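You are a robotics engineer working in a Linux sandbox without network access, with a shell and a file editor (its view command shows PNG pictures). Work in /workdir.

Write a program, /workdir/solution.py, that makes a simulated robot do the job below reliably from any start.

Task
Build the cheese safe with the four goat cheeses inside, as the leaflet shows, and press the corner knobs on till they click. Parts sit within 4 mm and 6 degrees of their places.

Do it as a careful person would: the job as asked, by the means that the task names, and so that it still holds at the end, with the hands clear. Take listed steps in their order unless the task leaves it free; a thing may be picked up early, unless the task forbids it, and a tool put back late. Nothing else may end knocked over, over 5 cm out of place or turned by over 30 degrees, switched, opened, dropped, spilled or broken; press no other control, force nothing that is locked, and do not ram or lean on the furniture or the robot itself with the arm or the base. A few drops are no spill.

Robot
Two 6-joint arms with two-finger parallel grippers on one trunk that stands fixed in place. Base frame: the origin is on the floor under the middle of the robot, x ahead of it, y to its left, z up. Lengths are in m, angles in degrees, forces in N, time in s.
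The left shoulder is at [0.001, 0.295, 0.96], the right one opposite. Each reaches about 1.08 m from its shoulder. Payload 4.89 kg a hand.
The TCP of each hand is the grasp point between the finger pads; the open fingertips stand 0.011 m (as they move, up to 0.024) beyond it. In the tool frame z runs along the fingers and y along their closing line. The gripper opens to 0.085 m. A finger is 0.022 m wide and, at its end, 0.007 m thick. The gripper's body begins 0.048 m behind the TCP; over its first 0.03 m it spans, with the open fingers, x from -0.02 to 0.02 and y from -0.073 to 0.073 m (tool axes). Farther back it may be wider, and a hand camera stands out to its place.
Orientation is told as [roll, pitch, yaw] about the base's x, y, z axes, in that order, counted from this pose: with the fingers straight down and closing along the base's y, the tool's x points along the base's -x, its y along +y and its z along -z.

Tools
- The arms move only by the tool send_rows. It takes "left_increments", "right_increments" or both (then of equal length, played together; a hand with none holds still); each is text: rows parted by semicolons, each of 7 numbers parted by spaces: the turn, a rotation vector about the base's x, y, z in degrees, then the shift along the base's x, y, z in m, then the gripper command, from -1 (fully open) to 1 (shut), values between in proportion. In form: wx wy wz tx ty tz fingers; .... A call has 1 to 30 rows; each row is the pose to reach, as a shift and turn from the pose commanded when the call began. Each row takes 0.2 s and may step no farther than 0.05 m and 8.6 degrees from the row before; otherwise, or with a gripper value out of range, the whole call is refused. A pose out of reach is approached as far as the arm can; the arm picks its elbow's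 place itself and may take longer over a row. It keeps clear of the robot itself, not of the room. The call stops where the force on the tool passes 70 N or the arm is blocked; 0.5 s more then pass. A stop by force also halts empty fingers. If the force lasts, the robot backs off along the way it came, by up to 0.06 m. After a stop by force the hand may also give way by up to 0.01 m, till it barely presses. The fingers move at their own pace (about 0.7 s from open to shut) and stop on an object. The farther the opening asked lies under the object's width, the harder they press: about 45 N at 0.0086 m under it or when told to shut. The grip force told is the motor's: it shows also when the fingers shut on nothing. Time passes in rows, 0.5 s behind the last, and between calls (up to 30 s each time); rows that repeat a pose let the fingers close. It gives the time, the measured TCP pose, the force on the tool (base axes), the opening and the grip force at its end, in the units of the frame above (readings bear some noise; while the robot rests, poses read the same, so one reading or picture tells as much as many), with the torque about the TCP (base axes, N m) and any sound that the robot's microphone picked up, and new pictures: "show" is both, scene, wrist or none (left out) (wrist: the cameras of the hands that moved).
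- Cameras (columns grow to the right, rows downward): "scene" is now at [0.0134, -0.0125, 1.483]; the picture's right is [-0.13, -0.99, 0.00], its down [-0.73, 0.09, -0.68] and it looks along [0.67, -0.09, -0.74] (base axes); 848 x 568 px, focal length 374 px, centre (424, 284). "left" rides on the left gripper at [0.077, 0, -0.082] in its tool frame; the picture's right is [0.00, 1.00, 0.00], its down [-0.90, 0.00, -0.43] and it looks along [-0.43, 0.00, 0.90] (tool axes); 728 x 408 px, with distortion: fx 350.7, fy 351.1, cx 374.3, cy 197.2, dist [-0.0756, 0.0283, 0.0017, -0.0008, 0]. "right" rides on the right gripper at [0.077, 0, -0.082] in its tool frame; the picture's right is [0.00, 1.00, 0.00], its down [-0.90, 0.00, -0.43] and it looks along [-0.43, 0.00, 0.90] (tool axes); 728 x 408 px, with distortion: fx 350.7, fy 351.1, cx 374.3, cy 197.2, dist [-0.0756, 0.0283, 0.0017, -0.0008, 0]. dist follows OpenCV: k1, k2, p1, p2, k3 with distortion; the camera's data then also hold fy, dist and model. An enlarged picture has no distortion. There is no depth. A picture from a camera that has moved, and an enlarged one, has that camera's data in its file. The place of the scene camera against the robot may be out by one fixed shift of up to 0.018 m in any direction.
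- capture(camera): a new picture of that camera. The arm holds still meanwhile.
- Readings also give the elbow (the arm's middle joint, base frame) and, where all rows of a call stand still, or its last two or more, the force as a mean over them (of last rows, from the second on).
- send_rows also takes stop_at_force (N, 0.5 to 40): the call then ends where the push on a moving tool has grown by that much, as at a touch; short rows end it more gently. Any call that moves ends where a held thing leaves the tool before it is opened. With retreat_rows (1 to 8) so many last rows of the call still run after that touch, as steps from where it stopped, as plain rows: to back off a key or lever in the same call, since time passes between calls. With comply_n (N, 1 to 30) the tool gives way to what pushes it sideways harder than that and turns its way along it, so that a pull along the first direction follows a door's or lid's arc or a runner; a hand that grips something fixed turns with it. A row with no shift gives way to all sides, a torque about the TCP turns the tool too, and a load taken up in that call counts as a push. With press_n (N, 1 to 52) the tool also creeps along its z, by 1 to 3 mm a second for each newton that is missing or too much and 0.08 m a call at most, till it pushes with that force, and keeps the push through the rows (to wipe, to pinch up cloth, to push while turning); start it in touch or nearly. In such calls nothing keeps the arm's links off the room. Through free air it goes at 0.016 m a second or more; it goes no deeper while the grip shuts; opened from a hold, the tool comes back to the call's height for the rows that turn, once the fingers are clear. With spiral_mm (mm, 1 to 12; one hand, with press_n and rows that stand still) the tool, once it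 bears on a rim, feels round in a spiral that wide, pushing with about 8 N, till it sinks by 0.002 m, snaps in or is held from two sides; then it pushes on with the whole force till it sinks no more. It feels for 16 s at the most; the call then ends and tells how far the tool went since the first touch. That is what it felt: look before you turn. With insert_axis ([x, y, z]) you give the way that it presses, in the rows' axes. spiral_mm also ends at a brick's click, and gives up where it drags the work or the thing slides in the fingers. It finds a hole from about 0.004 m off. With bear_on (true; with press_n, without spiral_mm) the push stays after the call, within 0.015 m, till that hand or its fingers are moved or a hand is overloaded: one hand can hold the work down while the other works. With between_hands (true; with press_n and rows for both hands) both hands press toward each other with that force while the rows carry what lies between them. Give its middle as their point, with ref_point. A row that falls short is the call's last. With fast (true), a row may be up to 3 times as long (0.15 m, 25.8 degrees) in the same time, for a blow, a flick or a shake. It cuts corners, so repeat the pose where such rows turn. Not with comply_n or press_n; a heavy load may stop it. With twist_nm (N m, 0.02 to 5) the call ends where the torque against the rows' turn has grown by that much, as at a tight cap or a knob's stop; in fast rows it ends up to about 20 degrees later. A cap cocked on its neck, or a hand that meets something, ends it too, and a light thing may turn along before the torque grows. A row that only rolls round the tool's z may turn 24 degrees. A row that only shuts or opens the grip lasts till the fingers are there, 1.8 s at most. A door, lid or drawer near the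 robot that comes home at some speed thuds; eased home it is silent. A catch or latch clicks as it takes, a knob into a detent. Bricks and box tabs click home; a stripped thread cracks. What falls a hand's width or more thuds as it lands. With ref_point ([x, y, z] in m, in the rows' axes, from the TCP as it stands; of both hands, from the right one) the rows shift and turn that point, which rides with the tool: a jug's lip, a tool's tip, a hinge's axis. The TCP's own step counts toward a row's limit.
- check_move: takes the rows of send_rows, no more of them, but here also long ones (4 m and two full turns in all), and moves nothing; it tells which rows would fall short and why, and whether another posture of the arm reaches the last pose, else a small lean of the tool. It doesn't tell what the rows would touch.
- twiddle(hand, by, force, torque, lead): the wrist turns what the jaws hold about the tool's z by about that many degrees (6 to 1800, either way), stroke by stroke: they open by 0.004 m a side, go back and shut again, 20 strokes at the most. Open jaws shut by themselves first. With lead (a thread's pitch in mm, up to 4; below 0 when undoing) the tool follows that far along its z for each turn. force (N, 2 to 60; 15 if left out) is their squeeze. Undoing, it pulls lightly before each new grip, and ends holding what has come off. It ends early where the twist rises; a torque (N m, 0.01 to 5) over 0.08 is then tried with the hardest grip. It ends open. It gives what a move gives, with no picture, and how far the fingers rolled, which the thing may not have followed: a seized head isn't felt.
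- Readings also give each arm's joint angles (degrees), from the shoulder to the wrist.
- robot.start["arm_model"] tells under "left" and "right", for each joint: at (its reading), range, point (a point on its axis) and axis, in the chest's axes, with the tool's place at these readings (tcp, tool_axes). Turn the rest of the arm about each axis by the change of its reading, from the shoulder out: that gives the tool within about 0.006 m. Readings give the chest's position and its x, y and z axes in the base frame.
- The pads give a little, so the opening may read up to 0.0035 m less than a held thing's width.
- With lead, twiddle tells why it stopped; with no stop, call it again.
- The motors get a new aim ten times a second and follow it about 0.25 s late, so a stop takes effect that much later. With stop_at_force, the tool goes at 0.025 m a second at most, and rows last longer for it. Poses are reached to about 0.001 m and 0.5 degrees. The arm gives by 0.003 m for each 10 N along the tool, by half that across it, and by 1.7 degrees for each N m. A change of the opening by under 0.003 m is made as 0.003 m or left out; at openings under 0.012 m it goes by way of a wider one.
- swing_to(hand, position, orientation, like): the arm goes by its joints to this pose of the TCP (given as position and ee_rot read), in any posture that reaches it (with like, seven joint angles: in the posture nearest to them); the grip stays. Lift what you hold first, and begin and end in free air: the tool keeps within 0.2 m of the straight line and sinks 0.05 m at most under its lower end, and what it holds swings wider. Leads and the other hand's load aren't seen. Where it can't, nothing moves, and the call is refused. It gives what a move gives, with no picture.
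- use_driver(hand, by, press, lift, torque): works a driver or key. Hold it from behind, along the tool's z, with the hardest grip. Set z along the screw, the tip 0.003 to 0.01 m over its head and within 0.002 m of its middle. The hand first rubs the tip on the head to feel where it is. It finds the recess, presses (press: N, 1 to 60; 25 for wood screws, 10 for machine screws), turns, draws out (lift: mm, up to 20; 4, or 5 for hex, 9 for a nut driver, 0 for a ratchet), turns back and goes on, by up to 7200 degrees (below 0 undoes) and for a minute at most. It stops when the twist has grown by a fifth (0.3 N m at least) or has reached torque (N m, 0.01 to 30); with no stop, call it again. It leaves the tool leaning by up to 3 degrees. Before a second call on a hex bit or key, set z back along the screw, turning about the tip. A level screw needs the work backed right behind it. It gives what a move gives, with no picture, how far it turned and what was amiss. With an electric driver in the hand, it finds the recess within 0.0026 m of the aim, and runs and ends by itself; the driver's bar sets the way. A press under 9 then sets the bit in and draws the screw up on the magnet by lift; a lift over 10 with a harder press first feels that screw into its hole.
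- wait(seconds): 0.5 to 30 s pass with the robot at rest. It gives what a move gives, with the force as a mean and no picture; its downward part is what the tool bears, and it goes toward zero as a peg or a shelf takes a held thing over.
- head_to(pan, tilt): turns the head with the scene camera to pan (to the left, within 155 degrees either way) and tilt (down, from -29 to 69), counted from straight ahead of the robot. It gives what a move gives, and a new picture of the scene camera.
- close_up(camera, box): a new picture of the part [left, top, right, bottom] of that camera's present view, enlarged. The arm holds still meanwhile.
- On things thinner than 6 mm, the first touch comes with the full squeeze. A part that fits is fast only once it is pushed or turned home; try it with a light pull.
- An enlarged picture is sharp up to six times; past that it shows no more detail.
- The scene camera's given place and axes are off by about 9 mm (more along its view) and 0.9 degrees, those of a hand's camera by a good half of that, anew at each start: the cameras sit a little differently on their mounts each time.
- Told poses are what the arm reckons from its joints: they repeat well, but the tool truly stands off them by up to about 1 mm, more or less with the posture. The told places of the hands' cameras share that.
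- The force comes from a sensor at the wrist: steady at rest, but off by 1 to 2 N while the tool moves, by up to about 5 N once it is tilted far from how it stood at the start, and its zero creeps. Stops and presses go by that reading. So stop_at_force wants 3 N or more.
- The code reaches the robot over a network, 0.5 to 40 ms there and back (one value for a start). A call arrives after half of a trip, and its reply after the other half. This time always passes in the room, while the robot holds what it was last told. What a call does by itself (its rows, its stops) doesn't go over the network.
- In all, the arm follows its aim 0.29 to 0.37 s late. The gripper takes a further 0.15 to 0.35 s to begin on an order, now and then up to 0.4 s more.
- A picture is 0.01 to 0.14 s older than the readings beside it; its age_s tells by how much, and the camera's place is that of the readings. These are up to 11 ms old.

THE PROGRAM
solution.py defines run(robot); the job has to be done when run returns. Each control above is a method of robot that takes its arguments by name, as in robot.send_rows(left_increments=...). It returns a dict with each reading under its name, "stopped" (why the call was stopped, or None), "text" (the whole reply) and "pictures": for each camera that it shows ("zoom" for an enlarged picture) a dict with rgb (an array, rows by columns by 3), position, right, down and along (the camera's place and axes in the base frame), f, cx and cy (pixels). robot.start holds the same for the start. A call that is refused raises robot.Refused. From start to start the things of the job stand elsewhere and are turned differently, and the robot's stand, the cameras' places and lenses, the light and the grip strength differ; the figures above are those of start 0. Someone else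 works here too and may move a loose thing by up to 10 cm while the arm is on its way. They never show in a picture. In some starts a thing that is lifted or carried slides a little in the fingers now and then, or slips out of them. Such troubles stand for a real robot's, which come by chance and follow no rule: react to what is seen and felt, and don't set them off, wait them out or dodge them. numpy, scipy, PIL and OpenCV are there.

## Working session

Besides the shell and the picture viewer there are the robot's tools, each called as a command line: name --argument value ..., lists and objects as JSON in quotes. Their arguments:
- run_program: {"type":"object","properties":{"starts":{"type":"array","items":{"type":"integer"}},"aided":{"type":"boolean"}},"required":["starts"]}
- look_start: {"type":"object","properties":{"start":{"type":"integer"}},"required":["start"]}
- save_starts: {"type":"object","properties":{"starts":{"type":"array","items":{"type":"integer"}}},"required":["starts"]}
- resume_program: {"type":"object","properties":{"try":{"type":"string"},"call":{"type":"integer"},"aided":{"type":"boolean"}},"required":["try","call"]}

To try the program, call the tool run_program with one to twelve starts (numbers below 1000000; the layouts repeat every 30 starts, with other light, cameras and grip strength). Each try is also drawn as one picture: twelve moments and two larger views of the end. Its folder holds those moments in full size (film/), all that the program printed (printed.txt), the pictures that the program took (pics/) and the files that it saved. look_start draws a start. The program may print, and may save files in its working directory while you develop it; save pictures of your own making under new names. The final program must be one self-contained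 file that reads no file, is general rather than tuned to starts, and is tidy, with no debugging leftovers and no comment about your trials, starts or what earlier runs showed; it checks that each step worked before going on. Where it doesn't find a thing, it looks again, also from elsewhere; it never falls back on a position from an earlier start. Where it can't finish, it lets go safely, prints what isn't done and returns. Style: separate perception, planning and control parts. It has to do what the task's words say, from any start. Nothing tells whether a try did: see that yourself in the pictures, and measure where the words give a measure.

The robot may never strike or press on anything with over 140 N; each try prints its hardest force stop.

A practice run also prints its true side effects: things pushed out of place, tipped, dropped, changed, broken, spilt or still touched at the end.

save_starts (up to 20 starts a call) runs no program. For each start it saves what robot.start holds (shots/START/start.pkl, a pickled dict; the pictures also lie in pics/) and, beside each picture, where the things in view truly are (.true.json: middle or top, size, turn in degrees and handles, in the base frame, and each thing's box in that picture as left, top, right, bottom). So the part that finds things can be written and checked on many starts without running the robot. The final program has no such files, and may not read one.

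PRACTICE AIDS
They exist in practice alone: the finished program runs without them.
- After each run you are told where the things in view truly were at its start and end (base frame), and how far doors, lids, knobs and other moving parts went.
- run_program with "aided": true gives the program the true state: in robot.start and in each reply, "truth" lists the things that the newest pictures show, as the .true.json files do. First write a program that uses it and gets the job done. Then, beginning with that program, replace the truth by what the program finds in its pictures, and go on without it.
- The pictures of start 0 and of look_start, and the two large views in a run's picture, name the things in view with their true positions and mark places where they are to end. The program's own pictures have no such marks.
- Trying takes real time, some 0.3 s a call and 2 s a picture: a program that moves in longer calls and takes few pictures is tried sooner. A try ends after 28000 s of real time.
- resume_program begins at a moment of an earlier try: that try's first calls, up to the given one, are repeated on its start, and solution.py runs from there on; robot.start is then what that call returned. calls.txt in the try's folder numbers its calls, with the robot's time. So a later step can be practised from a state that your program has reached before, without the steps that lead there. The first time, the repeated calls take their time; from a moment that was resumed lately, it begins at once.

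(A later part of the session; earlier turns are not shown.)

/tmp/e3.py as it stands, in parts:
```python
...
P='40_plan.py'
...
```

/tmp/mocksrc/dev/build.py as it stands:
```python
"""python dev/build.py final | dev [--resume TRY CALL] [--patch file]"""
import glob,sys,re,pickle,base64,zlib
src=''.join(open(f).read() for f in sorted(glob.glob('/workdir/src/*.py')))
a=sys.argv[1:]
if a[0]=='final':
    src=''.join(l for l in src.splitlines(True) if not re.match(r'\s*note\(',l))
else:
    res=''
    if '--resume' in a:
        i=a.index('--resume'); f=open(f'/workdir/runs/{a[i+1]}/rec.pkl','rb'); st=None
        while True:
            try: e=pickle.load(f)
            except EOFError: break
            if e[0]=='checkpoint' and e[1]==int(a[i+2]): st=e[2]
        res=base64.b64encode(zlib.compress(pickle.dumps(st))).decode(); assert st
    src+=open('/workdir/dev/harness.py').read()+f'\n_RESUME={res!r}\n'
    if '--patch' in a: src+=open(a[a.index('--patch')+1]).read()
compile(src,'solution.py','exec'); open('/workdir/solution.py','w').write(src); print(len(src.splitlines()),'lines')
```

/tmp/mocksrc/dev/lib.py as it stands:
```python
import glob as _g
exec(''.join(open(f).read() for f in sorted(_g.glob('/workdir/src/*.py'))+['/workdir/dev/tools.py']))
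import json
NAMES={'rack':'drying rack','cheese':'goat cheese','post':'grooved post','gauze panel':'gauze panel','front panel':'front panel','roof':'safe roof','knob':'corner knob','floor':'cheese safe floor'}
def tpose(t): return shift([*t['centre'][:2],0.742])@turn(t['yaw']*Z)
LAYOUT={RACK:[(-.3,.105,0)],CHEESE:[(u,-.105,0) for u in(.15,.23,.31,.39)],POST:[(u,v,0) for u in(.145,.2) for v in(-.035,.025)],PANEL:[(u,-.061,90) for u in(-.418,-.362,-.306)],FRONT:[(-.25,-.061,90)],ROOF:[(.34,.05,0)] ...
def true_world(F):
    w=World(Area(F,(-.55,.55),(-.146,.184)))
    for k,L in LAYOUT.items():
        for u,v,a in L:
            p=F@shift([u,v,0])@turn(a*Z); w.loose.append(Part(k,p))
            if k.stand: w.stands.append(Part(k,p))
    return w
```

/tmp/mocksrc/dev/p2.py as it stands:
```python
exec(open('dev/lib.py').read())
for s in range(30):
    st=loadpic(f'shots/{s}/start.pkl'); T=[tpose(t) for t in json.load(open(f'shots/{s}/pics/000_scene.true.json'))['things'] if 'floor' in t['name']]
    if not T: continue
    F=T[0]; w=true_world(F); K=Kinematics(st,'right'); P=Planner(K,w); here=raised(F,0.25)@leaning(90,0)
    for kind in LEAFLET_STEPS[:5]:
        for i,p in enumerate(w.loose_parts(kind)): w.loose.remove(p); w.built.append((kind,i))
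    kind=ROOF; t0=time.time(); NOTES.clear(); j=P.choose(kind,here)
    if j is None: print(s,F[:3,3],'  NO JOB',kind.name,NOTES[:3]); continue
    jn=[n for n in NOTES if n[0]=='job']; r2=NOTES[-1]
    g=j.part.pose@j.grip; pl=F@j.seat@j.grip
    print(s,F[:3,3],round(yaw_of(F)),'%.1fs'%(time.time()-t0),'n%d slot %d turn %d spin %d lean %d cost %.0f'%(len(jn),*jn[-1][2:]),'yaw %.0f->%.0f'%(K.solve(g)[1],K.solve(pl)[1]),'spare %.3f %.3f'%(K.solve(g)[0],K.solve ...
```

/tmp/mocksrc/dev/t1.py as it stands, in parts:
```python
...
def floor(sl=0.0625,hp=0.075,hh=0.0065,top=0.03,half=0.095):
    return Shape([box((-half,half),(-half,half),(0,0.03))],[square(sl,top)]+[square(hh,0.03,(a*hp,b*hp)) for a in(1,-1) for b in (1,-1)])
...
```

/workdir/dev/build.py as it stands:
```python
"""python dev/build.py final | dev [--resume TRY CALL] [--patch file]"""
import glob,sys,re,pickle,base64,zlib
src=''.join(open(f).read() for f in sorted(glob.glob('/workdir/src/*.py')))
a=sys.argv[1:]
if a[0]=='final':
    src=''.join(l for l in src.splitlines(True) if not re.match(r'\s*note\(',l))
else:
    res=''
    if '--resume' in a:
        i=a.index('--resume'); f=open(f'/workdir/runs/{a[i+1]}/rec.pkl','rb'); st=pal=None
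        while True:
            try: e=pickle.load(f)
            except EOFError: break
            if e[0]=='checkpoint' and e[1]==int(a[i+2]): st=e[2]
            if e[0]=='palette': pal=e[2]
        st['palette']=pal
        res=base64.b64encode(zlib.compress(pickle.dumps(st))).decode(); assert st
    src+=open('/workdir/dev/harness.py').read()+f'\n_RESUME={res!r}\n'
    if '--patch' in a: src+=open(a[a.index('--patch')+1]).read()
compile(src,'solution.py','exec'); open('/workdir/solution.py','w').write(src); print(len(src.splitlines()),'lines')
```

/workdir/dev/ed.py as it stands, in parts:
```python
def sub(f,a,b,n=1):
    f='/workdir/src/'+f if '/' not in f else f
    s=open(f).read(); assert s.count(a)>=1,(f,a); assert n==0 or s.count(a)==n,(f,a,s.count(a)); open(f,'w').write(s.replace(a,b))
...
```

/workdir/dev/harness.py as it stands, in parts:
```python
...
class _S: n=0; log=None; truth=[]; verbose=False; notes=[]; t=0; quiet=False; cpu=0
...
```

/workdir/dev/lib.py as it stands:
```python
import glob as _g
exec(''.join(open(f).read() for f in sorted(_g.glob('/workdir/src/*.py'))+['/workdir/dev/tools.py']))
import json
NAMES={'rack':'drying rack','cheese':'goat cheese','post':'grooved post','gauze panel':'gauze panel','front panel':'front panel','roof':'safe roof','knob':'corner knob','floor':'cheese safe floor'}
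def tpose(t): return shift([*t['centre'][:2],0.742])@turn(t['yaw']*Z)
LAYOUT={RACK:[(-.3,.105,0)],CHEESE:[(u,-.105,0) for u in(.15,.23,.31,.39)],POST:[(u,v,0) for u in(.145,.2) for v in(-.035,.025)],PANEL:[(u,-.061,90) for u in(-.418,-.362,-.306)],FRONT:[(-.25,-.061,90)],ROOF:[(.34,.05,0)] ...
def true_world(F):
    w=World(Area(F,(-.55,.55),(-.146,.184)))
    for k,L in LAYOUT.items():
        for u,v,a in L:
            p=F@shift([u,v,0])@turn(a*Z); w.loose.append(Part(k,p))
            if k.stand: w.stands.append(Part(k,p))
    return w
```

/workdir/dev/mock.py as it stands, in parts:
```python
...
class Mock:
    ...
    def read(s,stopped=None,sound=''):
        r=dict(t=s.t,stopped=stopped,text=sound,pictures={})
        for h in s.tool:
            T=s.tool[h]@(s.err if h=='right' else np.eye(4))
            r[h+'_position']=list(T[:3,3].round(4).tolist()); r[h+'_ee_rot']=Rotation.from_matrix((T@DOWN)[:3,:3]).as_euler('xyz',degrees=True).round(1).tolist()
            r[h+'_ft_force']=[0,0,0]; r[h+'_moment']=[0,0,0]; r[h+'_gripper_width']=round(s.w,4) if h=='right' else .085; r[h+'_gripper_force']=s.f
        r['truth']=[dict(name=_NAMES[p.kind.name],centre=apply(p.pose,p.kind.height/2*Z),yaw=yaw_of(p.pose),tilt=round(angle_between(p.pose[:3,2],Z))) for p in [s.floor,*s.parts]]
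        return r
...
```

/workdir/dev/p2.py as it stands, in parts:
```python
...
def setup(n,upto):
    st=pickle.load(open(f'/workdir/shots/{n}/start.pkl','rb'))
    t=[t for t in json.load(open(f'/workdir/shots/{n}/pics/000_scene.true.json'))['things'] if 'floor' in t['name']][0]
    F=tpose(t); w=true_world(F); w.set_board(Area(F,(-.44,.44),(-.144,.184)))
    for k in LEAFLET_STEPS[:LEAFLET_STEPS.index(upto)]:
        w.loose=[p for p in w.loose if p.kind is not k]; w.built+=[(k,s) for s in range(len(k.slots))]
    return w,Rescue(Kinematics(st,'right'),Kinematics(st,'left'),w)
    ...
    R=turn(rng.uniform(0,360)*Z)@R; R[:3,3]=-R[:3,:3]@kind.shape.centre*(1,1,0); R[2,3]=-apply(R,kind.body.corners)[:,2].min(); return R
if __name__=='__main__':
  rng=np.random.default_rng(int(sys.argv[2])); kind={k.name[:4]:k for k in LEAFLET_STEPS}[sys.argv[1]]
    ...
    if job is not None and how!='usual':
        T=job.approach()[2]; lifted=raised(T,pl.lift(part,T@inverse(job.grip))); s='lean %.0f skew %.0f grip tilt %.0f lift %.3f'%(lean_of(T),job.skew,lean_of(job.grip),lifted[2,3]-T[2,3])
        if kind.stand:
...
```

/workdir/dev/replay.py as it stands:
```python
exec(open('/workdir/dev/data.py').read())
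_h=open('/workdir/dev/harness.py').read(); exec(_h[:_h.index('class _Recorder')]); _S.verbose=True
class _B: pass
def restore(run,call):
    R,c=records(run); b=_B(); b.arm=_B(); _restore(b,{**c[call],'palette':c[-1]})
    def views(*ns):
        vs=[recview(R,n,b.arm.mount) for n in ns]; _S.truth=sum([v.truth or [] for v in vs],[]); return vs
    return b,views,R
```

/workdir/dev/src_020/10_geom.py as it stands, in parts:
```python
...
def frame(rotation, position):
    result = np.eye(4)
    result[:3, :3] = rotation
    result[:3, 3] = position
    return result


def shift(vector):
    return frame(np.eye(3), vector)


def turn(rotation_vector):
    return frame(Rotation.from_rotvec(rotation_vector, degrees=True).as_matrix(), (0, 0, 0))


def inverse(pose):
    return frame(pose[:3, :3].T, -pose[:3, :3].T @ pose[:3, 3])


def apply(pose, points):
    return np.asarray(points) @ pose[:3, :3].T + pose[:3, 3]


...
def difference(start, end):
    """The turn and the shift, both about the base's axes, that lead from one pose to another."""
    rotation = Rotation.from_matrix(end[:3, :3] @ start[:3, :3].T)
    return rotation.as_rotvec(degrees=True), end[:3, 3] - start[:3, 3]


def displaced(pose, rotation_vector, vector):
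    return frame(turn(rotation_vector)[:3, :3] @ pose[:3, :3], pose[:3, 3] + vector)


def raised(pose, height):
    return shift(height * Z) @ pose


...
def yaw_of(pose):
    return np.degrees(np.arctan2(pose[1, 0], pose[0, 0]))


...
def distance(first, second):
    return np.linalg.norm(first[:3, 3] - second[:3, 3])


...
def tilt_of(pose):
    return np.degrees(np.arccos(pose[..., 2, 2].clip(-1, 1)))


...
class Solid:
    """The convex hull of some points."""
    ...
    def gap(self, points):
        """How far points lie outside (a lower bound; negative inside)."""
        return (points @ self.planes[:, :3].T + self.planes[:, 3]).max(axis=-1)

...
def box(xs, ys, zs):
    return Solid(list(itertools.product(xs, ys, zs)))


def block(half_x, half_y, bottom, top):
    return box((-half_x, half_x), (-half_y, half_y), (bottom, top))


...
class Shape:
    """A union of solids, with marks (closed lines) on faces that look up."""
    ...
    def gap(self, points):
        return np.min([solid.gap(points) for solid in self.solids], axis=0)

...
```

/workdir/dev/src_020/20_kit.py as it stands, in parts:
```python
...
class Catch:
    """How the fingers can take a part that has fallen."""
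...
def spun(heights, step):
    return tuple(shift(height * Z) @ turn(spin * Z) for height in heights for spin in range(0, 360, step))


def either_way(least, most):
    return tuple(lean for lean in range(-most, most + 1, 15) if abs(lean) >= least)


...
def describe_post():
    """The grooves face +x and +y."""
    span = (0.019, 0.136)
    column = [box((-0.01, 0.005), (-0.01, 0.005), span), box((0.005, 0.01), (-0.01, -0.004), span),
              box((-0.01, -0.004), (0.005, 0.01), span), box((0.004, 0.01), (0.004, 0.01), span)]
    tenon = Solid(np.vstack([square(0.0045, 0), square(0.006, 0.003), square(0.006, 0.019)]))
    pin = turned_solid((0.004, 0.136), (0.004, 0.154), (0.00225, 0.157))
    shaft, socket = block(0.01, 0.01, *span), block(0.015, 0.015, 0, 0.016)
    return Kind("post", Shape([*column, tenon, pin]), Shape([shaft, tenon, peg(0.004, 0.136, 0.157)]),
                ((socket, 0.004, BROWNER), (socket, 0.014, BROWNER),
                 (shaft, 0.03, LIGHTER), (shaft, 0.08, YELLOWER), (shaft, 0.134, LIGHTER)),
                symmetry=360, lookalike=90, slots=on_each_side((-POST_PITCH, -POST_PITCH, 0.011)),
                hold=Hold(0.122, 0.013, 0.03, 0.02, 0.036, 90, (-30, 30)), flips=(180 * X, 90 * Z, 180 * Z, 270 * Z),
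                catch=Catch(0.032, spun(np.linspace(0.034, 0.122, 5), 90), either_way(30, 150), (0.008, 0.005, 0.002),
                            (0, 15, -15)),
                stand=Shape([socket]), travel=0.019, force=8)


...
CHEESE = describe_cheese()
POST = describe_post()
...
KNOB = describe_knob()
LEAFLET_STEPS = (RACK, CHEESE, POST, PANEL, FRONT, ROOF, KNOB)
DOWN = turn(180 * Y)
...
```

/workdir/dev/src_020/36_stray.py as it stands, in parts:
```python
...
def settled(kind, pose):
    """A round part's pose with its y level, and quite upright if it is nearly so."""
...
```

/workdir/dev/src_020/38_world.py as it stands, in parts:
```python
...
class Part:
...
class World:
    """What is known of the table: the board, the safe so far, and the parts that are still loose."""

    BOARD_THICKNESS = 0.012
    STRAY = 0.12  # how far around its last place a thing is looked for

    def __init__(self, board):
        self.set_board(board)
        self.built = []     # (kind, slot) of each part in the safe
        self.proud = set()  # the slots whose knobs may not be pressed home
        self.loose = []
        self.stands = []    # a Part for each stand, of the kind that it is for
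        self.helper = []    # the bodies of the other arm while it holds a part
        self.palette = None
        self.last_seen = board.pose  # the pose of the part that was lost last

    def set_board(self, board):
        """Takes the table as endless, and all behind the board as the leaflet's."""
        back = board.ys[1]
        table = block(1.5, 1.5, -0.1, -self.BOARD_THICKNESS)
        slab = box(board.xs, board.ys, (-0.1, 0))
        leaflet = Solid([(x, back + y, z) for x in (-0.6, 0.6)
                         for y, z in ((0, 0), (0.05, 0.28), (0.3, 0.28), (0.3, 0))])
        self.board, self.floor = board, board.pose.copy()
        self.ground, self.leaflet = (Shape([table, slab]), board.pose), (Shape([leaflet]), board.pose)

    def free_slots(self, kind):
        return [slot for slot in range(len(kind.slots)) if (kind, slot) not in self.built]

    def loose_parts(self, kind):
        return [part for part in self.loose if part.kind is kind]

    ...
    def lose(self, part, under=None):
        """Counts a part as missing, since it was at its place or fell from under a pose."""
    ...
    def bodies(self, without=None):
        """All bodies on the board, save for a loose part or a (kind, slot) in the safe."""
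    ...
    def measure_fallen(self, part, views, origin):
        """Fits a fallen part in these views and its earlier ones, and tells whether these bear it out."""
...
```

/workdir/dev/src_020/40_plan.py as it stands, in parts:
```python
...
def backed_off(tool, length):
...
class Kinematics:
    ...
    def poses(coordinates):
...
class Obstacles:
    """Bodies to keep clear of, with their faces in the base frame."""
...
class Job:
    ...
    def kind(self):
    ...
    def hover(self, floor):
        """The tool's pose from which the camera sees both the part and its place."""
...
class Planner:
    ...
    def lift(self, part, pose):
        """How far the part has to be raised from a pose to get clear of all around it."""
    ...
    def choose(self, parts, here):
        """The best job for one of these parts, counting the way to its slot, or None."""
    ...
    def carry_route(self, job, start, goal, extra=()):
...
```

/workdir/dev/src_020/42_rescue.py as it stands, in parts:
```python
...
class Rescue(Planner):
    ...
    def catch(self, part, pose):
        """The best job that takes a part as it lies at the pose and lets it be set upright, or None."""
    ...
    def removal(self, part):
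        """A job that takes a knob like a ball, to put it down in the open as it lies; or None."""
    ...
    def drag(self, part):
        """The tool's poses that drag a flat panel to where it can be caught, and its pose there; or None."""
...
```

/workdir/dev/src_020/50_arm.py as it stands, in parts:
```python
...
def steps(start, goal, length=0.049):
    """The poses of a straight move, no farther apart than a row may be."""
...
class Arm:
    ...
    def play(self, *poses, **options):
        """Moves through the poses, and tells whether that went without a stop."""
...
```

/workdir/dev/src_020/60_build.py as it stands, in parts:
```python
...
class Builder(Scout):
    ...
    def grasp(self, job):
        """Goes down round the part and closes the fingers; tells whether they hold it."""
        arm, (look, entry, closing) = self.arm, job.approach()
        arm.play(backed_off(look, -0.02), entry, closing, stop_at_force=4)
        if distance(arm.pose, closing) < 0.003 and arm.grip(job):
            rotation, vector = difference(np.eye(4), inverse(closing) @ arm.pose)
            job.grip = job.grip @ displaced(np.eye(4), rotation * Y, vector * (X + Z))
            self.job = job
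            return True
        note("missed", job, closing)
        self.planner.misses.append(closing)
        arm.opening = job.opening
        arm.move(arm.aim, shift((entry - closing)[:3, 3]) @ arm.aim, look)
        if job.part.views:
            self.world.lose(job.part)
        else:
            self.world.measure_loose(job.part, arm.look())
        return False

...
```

View /workdir/view/a.png

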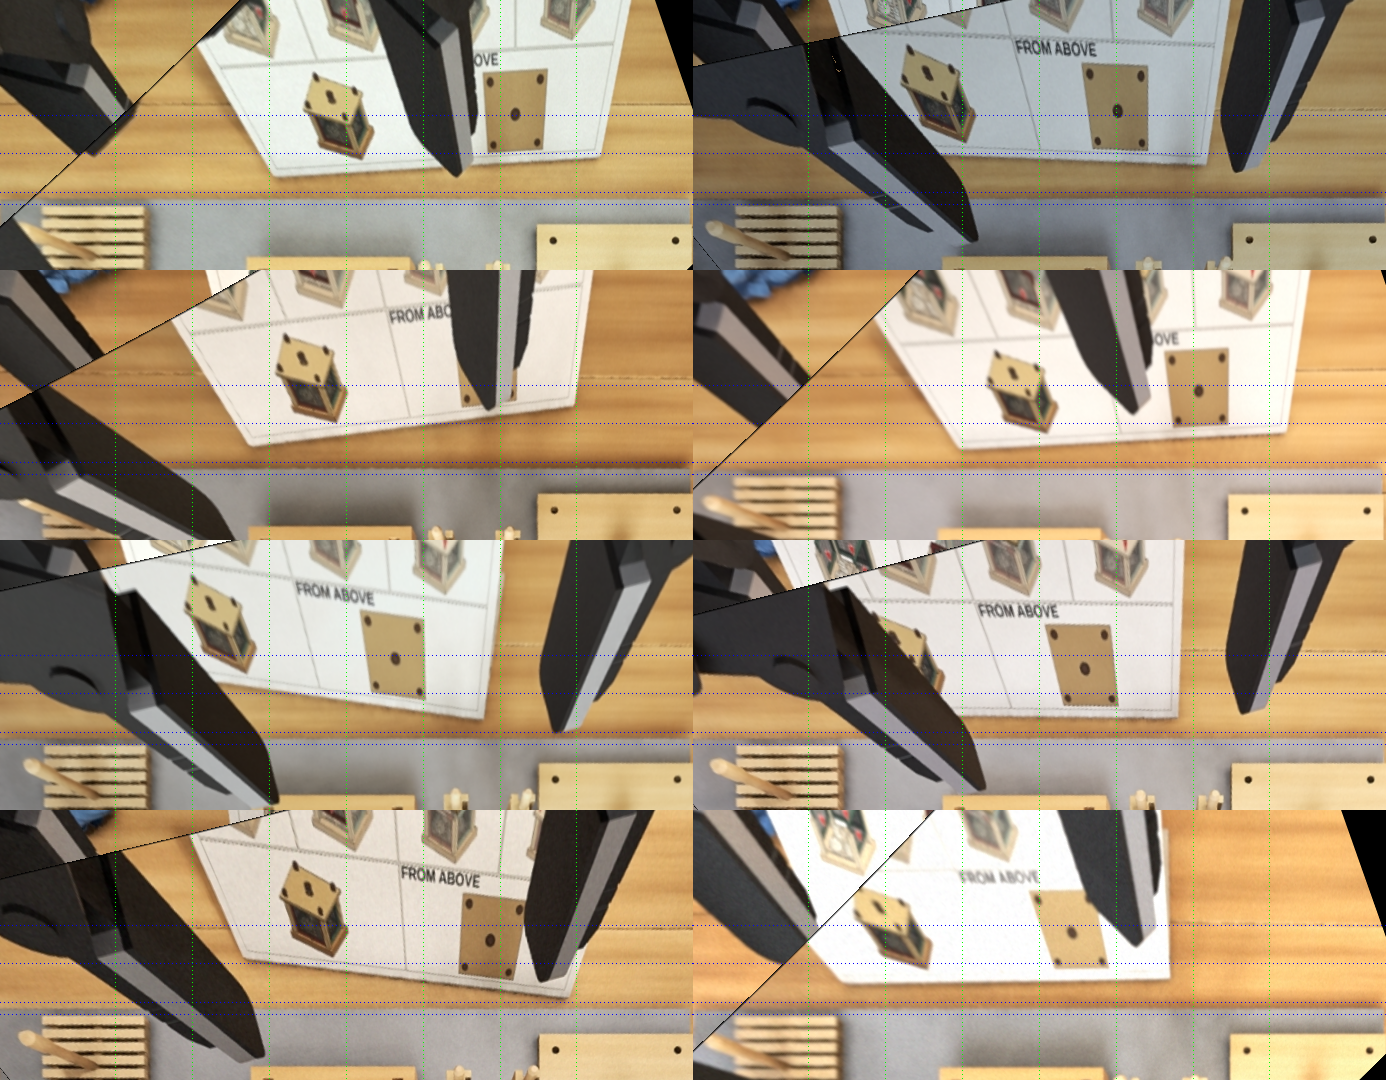

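```bash
cd /workdir; export OMP_NUM_THREADS=1 OPENBLAS_NUM_THREADS=1; cat dev/ed.py; python - <<'E'
exec(open('/workdir/dev/ed.py').read())
sub('20_kit','''                catch=Catch(0.032, spun(np.linspace(0.034, 0.122, 5), 90), either_way(30, 150), (0.008, 0.005, 0.002),
                            (0, 15, -15)),''','''                catch=Catch(0.032, spun(np.linspace(0.028, 0.127, 12), 90), either_way(30, 150),
                            (0.008, 0.003, -0.002, -0.0055), (0, 15, -15)),''')
sub('38_world','''        """Takes the table as endless, and all behind the board as the leaflet's."""
        back = board.ys[1]
        table = block(1.5, 1.5, -0.1, -self.BOARD_THICKNESS)
        slab = box(board.xs, board.ys, (-0.1, 0))
        leaflet = Solid([(x, back + y, z) for x in (-0.6, 0.6)
                         for y, z in ((0, 0), (0.05, 0.28), (0.3, 0.28), (0.3, 0))])
        self.board, self.floor = board, board.pose.copy()
        self.ground, self.leaflet = (Shape([table, slab]), board.pose), (Shape([leaflet]), board.pose)
''','''        """Takes the table as endless."""
        table, slab = block(1.5, 1.5, -0.1, -self.BOARD_THICKNESS), box(board.xs, board.ys, (-0.1, 0))
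        self.board, self.floor, self.ground = board, board.pose.copy(), (Shape([table, slab]), board.pose)

    @property
    def leaflet(self):
        """The body that the leaflet stands in: all behind the board, or behind a part that has fallen there."""
        backs = [apply(inverse(self.board.pose) @ part.pose, part.kind.body.corners)[:, 1].max() + 0.01
                 for part in self.loose if part.views]
        return self.BACKDROP, self.board.pose @ shift(max([self.board.ys[1], *backs]) * Y)
''')
sub('38_world','''    STRAY = 0.12  # how far around its last place a thing is looked for
''','''    STRAY = 0.12  # how far around its last place a thing is looked for
    BACKDROP = Shape([Solid([(x, y, z) for x in (-0.6, 0.6)
                             for y, z in ((0, 0), (0.05, 0.28), (0.3, 0.28), (0.3, 0))])])
''')
sub('60_build','''        arm.play(backed_off(look, -0.02), entry, closing, stop_at_force=4)
''','''        if not arm.play(backed_off(look, -0.02), entry, closing, stop_at_force=4):
            arm.play(*[entry] * (distance(arm.aim, closing) > distance(entry, closing)), closing, stop_at_force=4)
''')
E
python dev/build.py dev >/dev/null; cat > /tmp/m4.py <<'E'
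exec(open('/workdir/dev/replay.py').read())
for run,cp,ns in (('020_start350',176,(186,188)),('020_start348',169,(179,181))):
    b,views,R=restore(run,cp); w=b.world; pl=b.planner
    vs=views(*ns); t=[t for t in _S.truth if 'post' in t['name'] and t['tilt']>45][0]; print(t['centre'],t['yaw'],t['tilt'])
    for sp in (0,90):
        pose=shift(t['centre'])@turn((yaw_of(w.floor)+90)*Z)@turn(90*X)@turn(sp*Z)@shift(-POST.shape.centre)
        part=Part(POST,pose); w.loose=[p for p in w.loose if p.kind is not POST]+[part]; print(w.measure_fallen(part,vs,w.floor))
        t0=time.time(); job=pl.catch(part,part.pose); print(time.time()-t0)
E
python /tmp/m4.py
```

```text
def sub(f,a,b,n=1):
    f='/workdir/src/'+f if '/' not in f else f
    s=open(f).read(); assert s.count(a)>=1,(f,a); assert n==0 or s.count(a)==n,(f,a,s.count(a)); open(f,'w').write(s.replace(a,b))
def cut(f,a,b,new):
    """replace from the start of a up to (not including) b"""
    f='/workdir/src/'+f if '/' not in f else f
    s=open(f).read(); assert s.count(a)==1,(f,a,s.count(a)); i=s.index(a); j=s.index(b,i+1) if b else len(s); open(f,'w').write(s[:i]+new+s[j:])
[0.932, -0.403, 0.754] 48.0 88
 fallen post rough 0.88 q 0.88 [804. 426.] moved (-4.2 -1.4 0.7 mm; -0.8 2.9 1.3) uvh [ 0.1817 -0.0061  0.0118] tilt 89 yaw 93 err [ 0.3 -0.6 -0.3] true tilt 88
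True
  catches post 0 10000.9337
0.9371592998504639
 fallen post rough 0.88 q 0.88 [816. 426.] moved (-1.4 4.2 0.7 mm; 1.6 3.0 -88.4) uvh [ 0.1817 -0.0061  0.0119] tilt 89 yaw 93 err [ 0.3 -0.6 -0.2] true tilt 88
True
  catches post 0 10001.0518
0.03337597846984863
[0.944, -0.416, 0.756] 45.0 90
 fallen post rough 0.76 q 0.76 [891. 465.] moved (-0.3 -0.5 0.8 mm; -0.5 -0.0 -0.7) uvh [ 0.1828 -0.0024  0.0146] tilt 90 yaw 90 err [ 0.3 -0.8  0.2] true tilt 90
True
  catches post 0 10000.5688
0.04689288139343262
 fallen post rough 0.77 q 0.76 [822. 465.] moved (1.1 1.3 0.3 mm; 0.3 0.1 -92.8) uvh [ 0.1823 -0.0031  0.0153] tilt 90 yaw 90 err [-0.5 -0.9  0.9] true tilt 90
True
  catches post 1 89.2207
  meeting 64.402 0.0136 80.0 70.0 [-0.     -0.0163  0.034 ]
 catch post cost 89 lean 30 skew 0 grip [0.     0.0193 0.0668] tilt 120
0.48694276809692383Traceback (most recent call last):
  File "<stdin>", line 2, in <module>
  File "<string>", line 3, in sub
FileNotFoundError: [Errno 2] No such file or directory: '/workdir/src/20_kit'
```

```bash
cd /workdir; export OMP_NUM_THREADS=1 OPENBLAS_NUM_THREADS=1; sed -i "s|f='/workdir/src/'+f if '/' not in f else f|f='/workdir/src/'+f.removesuffix('.py')+'.py' if '/' not in f else f|" dev/ed.py; python - <<'E'
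exec(open('/workdir/dev/ed.py').read())
sub('20_kit','''                catch=Catch(0.032, spun(np.linspace(0.034, 0.122, 5), 90), either_way(30, 150), (0.008, 0.005, 0.002),
                            (0, 15, -15)),''','''                catch=Catch(0.032, spun(np.linspace(0.028, 0.127, 12), 90), either_way(30, 150),
                            (0.008, 0.003, -0.002, -0.0055), (0, 15, -15)),''')
sub('38_world','''        """Takes the table as endless, and all behind the board as the leaflet's."""
        back = board.ys[1]
        table = block(1.5, 1.5, -0.1, -self.BOARD_THICKNESS)
        slab = box(board.xs, board.ys, (-0.1, 0))
        leaflet = Solid([(x, back + y, z) for x in (-0.6, 0.6)
                         for y, z in ((0, 0), (0.05, 0.28), (0.3, 0.28), (0.3, 0))])
        self.board, self.floor = board, board.pose.copy()
        self.ground, self.leaflet = (Shape([table, slab]), board.pose), (Shape([leaflet]), board.pose)
''','''        """Takes the table as endless."""
        table, slab = block(1.5, 1.5, -0.1, -self.BOARD_THICKNESS), box(board.xs, board.ys, (-0.1, 0))
        self.board, self.floor, self.ground = board, board.pose.copy(), (Shape([table, slab]), board.pose)

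    @property
    def leaflet(self):
        """The body that the leaflet stands in: all behind the board, or behind a part that has fallen there."""
        backs = [apply(inverse(self.board.pose) @ part.pose, part.kind.body.corners)[:, 1].max() + 0.01
                 for part in self.loose if part.views]
        return self.BACKDROP, self.board.pose @ shift(max([self.board.ys[1], *backs]) * Y)
''')
sub('38_world','''    STRAY = 0.12  # how far around its last place a thing is looked for
''','''    STRAY = 0.12  # how far around its last place a thing is looked for
    BACKDROP = Shape([Solid([(x, y, z) for x in (-0.6, 0.6)
                             for y, z in ((0, 0), (0.05, 0.28), (0.3, 0.28), (0.3, 0))])])
''')
sub('60_build','''        arm.play(backed_off(look, -0.02), entry, closing, stop_at_force=4)
''','''        if not arm.play(backed_off(look, -0.02), entry, closing, stop_at_force=4):
            arm.play(*[entry] * int(distance(arm.aim, closing) > distance(entry, closing)), closing, stop_at_force=4)
''')
E
python dev/build.py dev >/dev/null; python /tmp/m4.py
```

```text
[0.932, -0.403, 0.754] 48.0 88
 fallen post rough 0.88 q 0.88 [804. 426.] moved (-4.2 -1.4 0.7 mm; -0.8 2.9 1.3) uvh [ 0.1817 -0.0061  0.0118] tilt 89 yaw 93 err [ 0.3 -0.6 -0.3] true tilt 88
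True
  catches post 51 49.5732
  meeting 30.0412 0.02 0.0 90.0 [ 0.0163 -0.      0.028 ]
 catch post cost 50 lean 16 skew 0 grip [0.     0.0158 0.1228] tilt 105
3.880309581756592
 fallen post rough 0.88 q 0.88 [816. 426.] moved (-1.4 4.2 0.7 mm; 1.6 3.0 -88.4) uvh [ 0.1817 -0.0061  0.0119] tilt 89 yaw 93 err [ 0.3 -0.6 -0.2] true tilt 88
True
  catches post 51 49.0917
  meeting 30.0412 0.02 0.0 90.0 [ 0.0163 -0.      0.028 ]
 catch post cost 49 lean 16 skew 0 grip [0.     0.0158 0.1228] tilt 105
0.2282085418701172
[0.944, -0.416, 0.756] 45.0 90
 fallen post rough 0.76 q 0.76 [891. 465.] moved (-0.3 -0.5 0.8 mm; -0.5 -0.0 -0.7) uvh [ 0.1828 -0.0024  0.0146] tilt 90 yaw 90 err [ 0.3 -0.8  0.2] true tilt 90
True
  catches post 71 42.6153
  meeting 30.0512 0.02 0.0 90.0 [ 0.0163 -0.      0.028 ]
 catch post cost 43 lean 16 skew 0 grip [0.     0.0158 0.1228] tilt 105
0.24790239334106445
 fallen post rough 0.77 q 0.76 [822. 465.] moved (1.1 1.3 0.3 mm; 0.3 0.1 -92.8) uvh [ 0.1823 -0.0031  0.0153] tilt 90 yaw 90 err [-0.5 -0.9  0.9] true tilt 90
True
  catches post 70 42.5676
  meeting 42.5398 0.0142 40.0 65.5955 [ 0.0163 -0.      0.046 ]
 catch post cost 43 lean 15 skew 0 grip [0.     0.0158 0.1228] tilt 105
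0.25525474548339844
```

```bash
cd /workdir; export OMP_NUM_THREADS=1 OPENBLAS_NUM_THREADS=1; nproc; python - <<'E'
exec(open('/workdir/dev/ed.py').read())
sub('60_build','''        if not arm.play(backed_off(look, -0.02), entry, closing, stop_at_force=4):
            arm.play(*[entry] * int(distance(arm.aim, closing) > distance(entry, closing)), closing, stop_at_force=4)
''','''        arm.play(backed_off(look, -0.02), entry, closing, stop_at_force=4)
        if distance(arm.pose, closing) > 0.025:  # too far out for the fingers to have met the part
            arm.play(entry, closing, stop_at_force=4)
''')
E
python dev/build.py dev >/dev/null
cat > dev/fall.py <<'E'
"""Rough rigid-body drops along planned carries -> /tmp/falls_KIND_SEED.pkl"""
src=open('/workdir/dev/p2.py').read(); exec(src[:src.index("if __name__")])
def dense(kind):
    sh=kind.shape if kind in(KNOB,CHEESE) else kind.body; P=[]
    for s in sh.solids:
        pitch=.003 if kind is KNOB else .006 if kind in(POST,CHEESE) else .008
        sh_=np.linspace(0,1,int(4*s.radius/pitch)+2); W=np.array([[a,b,1-a-b] for a in sh_ for b in sh_ if a+b<1.0001])
        c=np.vstack([s.corners,(W@s.triangles).reshape(-1,3)]); P.append(c[np.union1d(np.unique(np.round(c/pitch),axis=0,return_index=True)[1],np.arange(len(s.corners)))])
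    return np.vstack(P)
def simulate(kind,poses,vels,bodies,rng,T=1.6,dt=4e-4,mu=.6):
    sh=kind.shape; c=np.random.default_rng(0).uniform(sh.corners.min(0),sh.corners.max(0),(60000,3)); c=c[sh.gap(c)<0]
    com=c.mean(0); 
    if not kind.symmetry: com[:2]=0
    c-=com; I=np.eye(3)*(c**2).sum(1).mean()-c.T@c/len(c); Ii=np.linalg.inv(I); P=dense(kind)-com; rad=np.linalg.norm(P,axis=1).max()
    R=poses[:,:3,:3].copy(); x=poses[:,:3,3]+R@com; v=vels.copy(); N=len(x); w=rng.normal(0,.7,(N,3)); S=Obstacles(bodies).solids
    lo=np.array([s[2] for s in S]); hi=np.array([s[3] for s in S]); om=500
    for step in range(int(T/dt)):
        r=(R@P.T).transpose(0,2,1); p=r+x[:,None]; a,b=p.min(1),p.max(1)
        near=((a[:,None]<hi)&(b[:,None]>lo)).all(2); B=[];Pi=[];D=[];Nn=[]
        for k in np.flatnonzero(near.any(0)):
            ids=np.flatnonzero(near[:,k]); g=p[ids]@S[k][0].T+S[k][1]; i,j=np.nonzero(g.max(2)<0)
            if len(i): gg=g[i,j]; B.append(ids[i]); Pi.append(j); D.append(-gg.max(1)); Nn.append(S[k][0][gg.argmax(1)])
        v[:,2]-=9.81*dt*(x[:,2]>.6); v[x[:,2]<=.6]=0
        if B:
            B,Pi,D,Nn=map(np.concatenate,(B,Pi,D,Nn)); rr=r[B,Pi]; Iw=R@Ii@R.transpose(0,2,1); u=v[B]+np.cross(w[B],rr); un=(u*Nn).sum(1); ut=u-un[:,None]*Nn; s=np.linalg.norm(ut,axis=1); t=ut/(s[:,None]+1e-9)
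            em=lambda d:(lambda q:1/(1+np.einsum('ij,ijk,ik->i',q,Iw[B],q)))(np.cross(rr,d)); cnt=np.bincount(B,minlength=N)[B]
            jn=(em(Nn)*(om*om*np.minimum(D,.003)-1.6*om*un)*dt/cnt).clip(0); jt=np.minimum(mu*jn,em(t)*s/cnt*.8); J=jn[:,None]*Nn-jt[:,None]*t
            np.add.at(v,B,J); L=np.zeros((N,3)); np.add.at(L,B,np.cross(rr,J)); w+=(Iw@L[...,None])[...,0]
            touch=np.bincount(B,minlength=N)>0; w[touch]*=1-dt*(6 if not kind.symmetry else 1)
        x+=v*dt; R=Rotation.from_rotvec(w*dt).as_matrix()@R
        if step%200==0 and step>800 and (np.abs(v).max(1)+np.abs(w).max(1)*rad*(x[:,2]>.6)).max()<.004: break
    return np.array([frame(a,b-a@com) for a,b in zip(R,x)])
def pack(w): return dict(built=[(k.name,s) for k,s in w.built],loose=[(p.kind.name,p.pose) for p in w.loose])
if __name__=='__main__':
  kind={k.name[:4]:k for k in LEAFLET_STEPS}[sys.argv[1]]; seed=int(sys.argv[2]); rng=np.random.default_rng(seed); out=[]
  for n in rng.permutation(30)[:int(sys.argv[3])]:
    w,pl=setup(n,kind); here=shift(w.floor[:3,3]+.3*Z)@DOWN
    while w.free_slots(kind):
        job=pl.choose(w.loose_parts(kind),here)
        if job is None: break
        st=job.part.pose@job.grip; lifted=raised(st,pl.lift(job.part,job.part.pose)); here=job.hover(w.floor); rt=pl.carry_route(job,lifted,here)
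        rows=[st,*steps(st,lifted,.008),lifted,*rt.rows]; cum=np.r_[0,np.cumsum([distance(a,b) for a,b in zip(rows,rows[1:])])]
        ds=[d for d in rng.uniform(.1,.25,int(sys.argv[4])) if d<cum[-1]]; w.lose(job.part); P=[];V=[]
        for d in ds:
            k=np.searchsorted(cum,d); r,vv=difference(rows[k-1],rows[k]); s=(d-cum[k-1])/(cum[k]-cum[k-1]); P.append(displaced(rows[k-1],r*s,vv*s)@inverse(job.grip)); V.append(vv/.2)
        if ds:
            env=[(Shape([box((-.6,.6),(-.144-rng.uniform(.015,.042),.6),(-.04,-.012)),box((-.44,.44),(-.144,.184),(-.04,0)),Solid([(x,y,z) for x in(-.2,.22) for y,z in((.23,-.012),(.35,.28),(.5,-.012))])]),w.floor),*w.bodies()]
            E=simulate(kind,np.array(P),np.array(V),env,rng)
            out+=[dict(n=n,state=pack(w),start=p,end=e,slot=job.slot) for p,e in zip(P,E)]
        w.built.append((kind,job.slot))
    pickle.dump(out,open(f'/tmp/falls_{sys.argv[1]}_{seed}.pkl','wb')); print(n,len(out),sum(o['end'][2,3]<.68 for o in out),flush=True)
E
time python dev/fall.py post 0 2 8
```

```text
1
2 30 5
11 58 5
real	0m44.184s
user	0m43.858s
sys	0m0.296s
```

```bash
cd /workdir; export OMP_NUM_THREADS=1 OPENBLAS_NUM_THREADS=1; cat > dev/cover.py <<'E'
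"""How many simulated falls the rescue planning covers."""
src=open('/workdir/dev/p2.py').read(); exec(src[:src.index("if __name__")])
K={k.name:k for k in LEAFLET_STEPS}
def load(o,kind):
    w,pl=setup(o['n'],kind); w.built=[(K[k],s) for k,s in o['state']['built']]; w.loose=[Part(K[k],p) for k,p in o['state']['loose']]
    part=Part(kind,settled(kind,o['end']),(1,)); w.loose.append(part); return w,pl,part
def plan(w,pl,part):
    here=shift(part.middle+.3*Z)@DOWN
    for how,f in (('usual',lambda:pl.choose([part],here)),('catch',lambda:pl.catch(part,part.pose)),('removal',lambda:pl.removal(part)),('drag',lambda:pl.drag(part))):
        j=f()
        if j is not None: return how,j
    return 'NONE',None
def later(w,part):
    others=[p for p in w.loose_parts(part.kind) if p is not part]; slots=sorted(w.free_slots(part.kind),key=lambda s:-np.linalg.norm(apply(w.floor@part.kind.slots[s],.03*Z)-part.middle))
    for p,s in zip(others,slots): w.loose.remove(p); w.built.append((part.kind,s))
    return bool(others)
if __name__=='__main__':
  kind={k.name[:4]:k for k in LEAFLET_STEPS}[sys.argv[1]]; O=pickle.load(open(f'/tmp/falls_{sys.argv[1]}_{sys.argv[2]}.pkl','rb')); C=collections.Counter(); bad=[]
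  for i,o in enumerate(O):
    if len(sys.argv)>3 and str(i) not in sys.argv[3:]: continue
    w,pl,part=load(o,kind); uv=apply(inverse(w.floor),part.middle); t=time.time()
    if uv[2]<-.05: how='OFF'
    else:
        how,j=plan(w,pl,part)
        if j is None and later(w,part): how,j=plan(w,pl,part); how+='*'*(j is not None)
    C[how]+=1
    if how in('NONE','OFF'): print(i,o['n'],how,'slot',o['slot'],'from',apply(inverse(w.floor),o['start'][:3,3]).round(3),'to',uv.round(3),'tilt %.0f'%tilt_of(part.pose),'t %.1f'%(time.time()-t),flush=True)
    if how=='NONE': bad.append(i)
  print(dict(C),*bad)
E
time python dev/cover.py post 0
```

```text
1 2 OFF slot 0 from [ 0.035 -0.027  0.113] to [ 0.009 -0.252 -0.143] tilt 107 t 0.0
2 2 OFF slot 0 from [ 0.066 -0.014  0.12 ] to [ 0.075 -0.203 -0.143] tilt 90 t 0.0
3 2 OFF slot 0 from [-0.017 -0.048  0.103] to [ 0.033 -0.217 -0.144] tilt 132 t 0.0
4 2 OFF slot 0 from [-0.015 -0.047  0.103] to [-0.124 -0.221 -0.146] tilt 158 t 0.0
7 2 OFF slot 0 from [ 0.025 -0.031  0.111] to [-0.043 -0.239 -0.142] tilt 105 t 0.0
25 2 NONE slot 1 from [ 0.158 -0.049  0.057] to [0.108 0.017 0.01 ] tilt 90 t 0.2
{'catch': 46, 'OFF': 5, 'usual': 6, 'NONE': 1} 25
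real	0m33.272s
user	0m29.594s
sys	0m3.655s
```

```bash
cd /workdir; export OMP_NUM_THREADS=1 OPENBLAS_NUM_THREADS=1; cat dev/lib.py | head -12; cp solution.py /tmp/sol_dev.py; grep -n "solution.py\|src/" dev/lib.py dev/data.py dev/build.py | head
```

```text
import glob as _g
exec(''.join(open(f).read() for f in sorted(_g.glob('/workdir/src/*.py'))+['/workdir/dev/tools.py']))
import json
NAMES={'rack':'drying rack','cheese':'goat cheese','post':'grooved post','gauze panel':'gauze panel','front panel':'front panel','roof':'safe roof','knob':'corner knob','floor':'cheese safe floor'}
def tpose(t): return shift([*t['centre'][:2],0.742])@turn(t['yaw']*Z)
LAYOUT={RACK:[(-.3,.105,0)],CHEESE:[(u,-.105,0) for u in(.15,.23,.31,.39)],POST:[(u,v,0) for u in(.145,.2) for v in(-.035,.025)],PANEL:[(u,-.061,90) for u in(-.418,-.362,-.306)],FRONT:[(-.25,-.061,90)],ROOF:[(.34,.05,0)],KNOB:[(u,v,0) for u in(-.14,-.195) for v in(-.107,-.047)]}
def true_world(F):
    w=World(Area(F,(-.55,.55),(-.146,.184)))
    for k,L in LAYOUT.items():
        for u,v,a in L:
            p=F@shift([u,v,0])@turn(a*Z); w.loose.append(Part(k,p))
            if k.stand: w.stands.append(Part(k,p))
dev/lib.py:2:exec(''.join(open(f).read() for f in sorted(_g.glob('/workdir/src/*.py'))+['/workdir/dev/tools.py']))
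dev/build.py:3:src=''.join(open(f).read() for f in sorted(glob.glob('/workdir/src/*.py')))
dev/build.py:20:compile(src,'solution.py','exec'); open('/workdir/solution.py','w').write(src); print(len(src.splitlines()),'lines')
```

```bash
cd /workdir; export OMP_NUM_THREADS=1 OPENBLAS_NUM_THREADS=1; sed -i "s/^_COUNTS=.*/_COUNTS=(('rack',1,0),('chee',4,.5),('post',4,3),('gauz',3,2),('fron',1,1),('roof',1,.5),('knob',4,2))/" dev/tough.py; cat dev/drops.py dev/tough.py > /tmp/patch.py; python dev/build.py dev --patch /tmp/patch.py; nohup sh -c 'for a in "post 1 8 8" "gauz 1 5 8" "fron 1 8 8" "knob 1 6 8" "chee 1 6 8" "roof 1 6 6" "rack 1 6 6"; do nice python dev/fall.py $a; set -- $a; nice python dev/cover.py $1 $2 > /tmp/cover_$1.txt; done' > /tmp/fall.log 2>&1 &
```

```text
2818 lines
```

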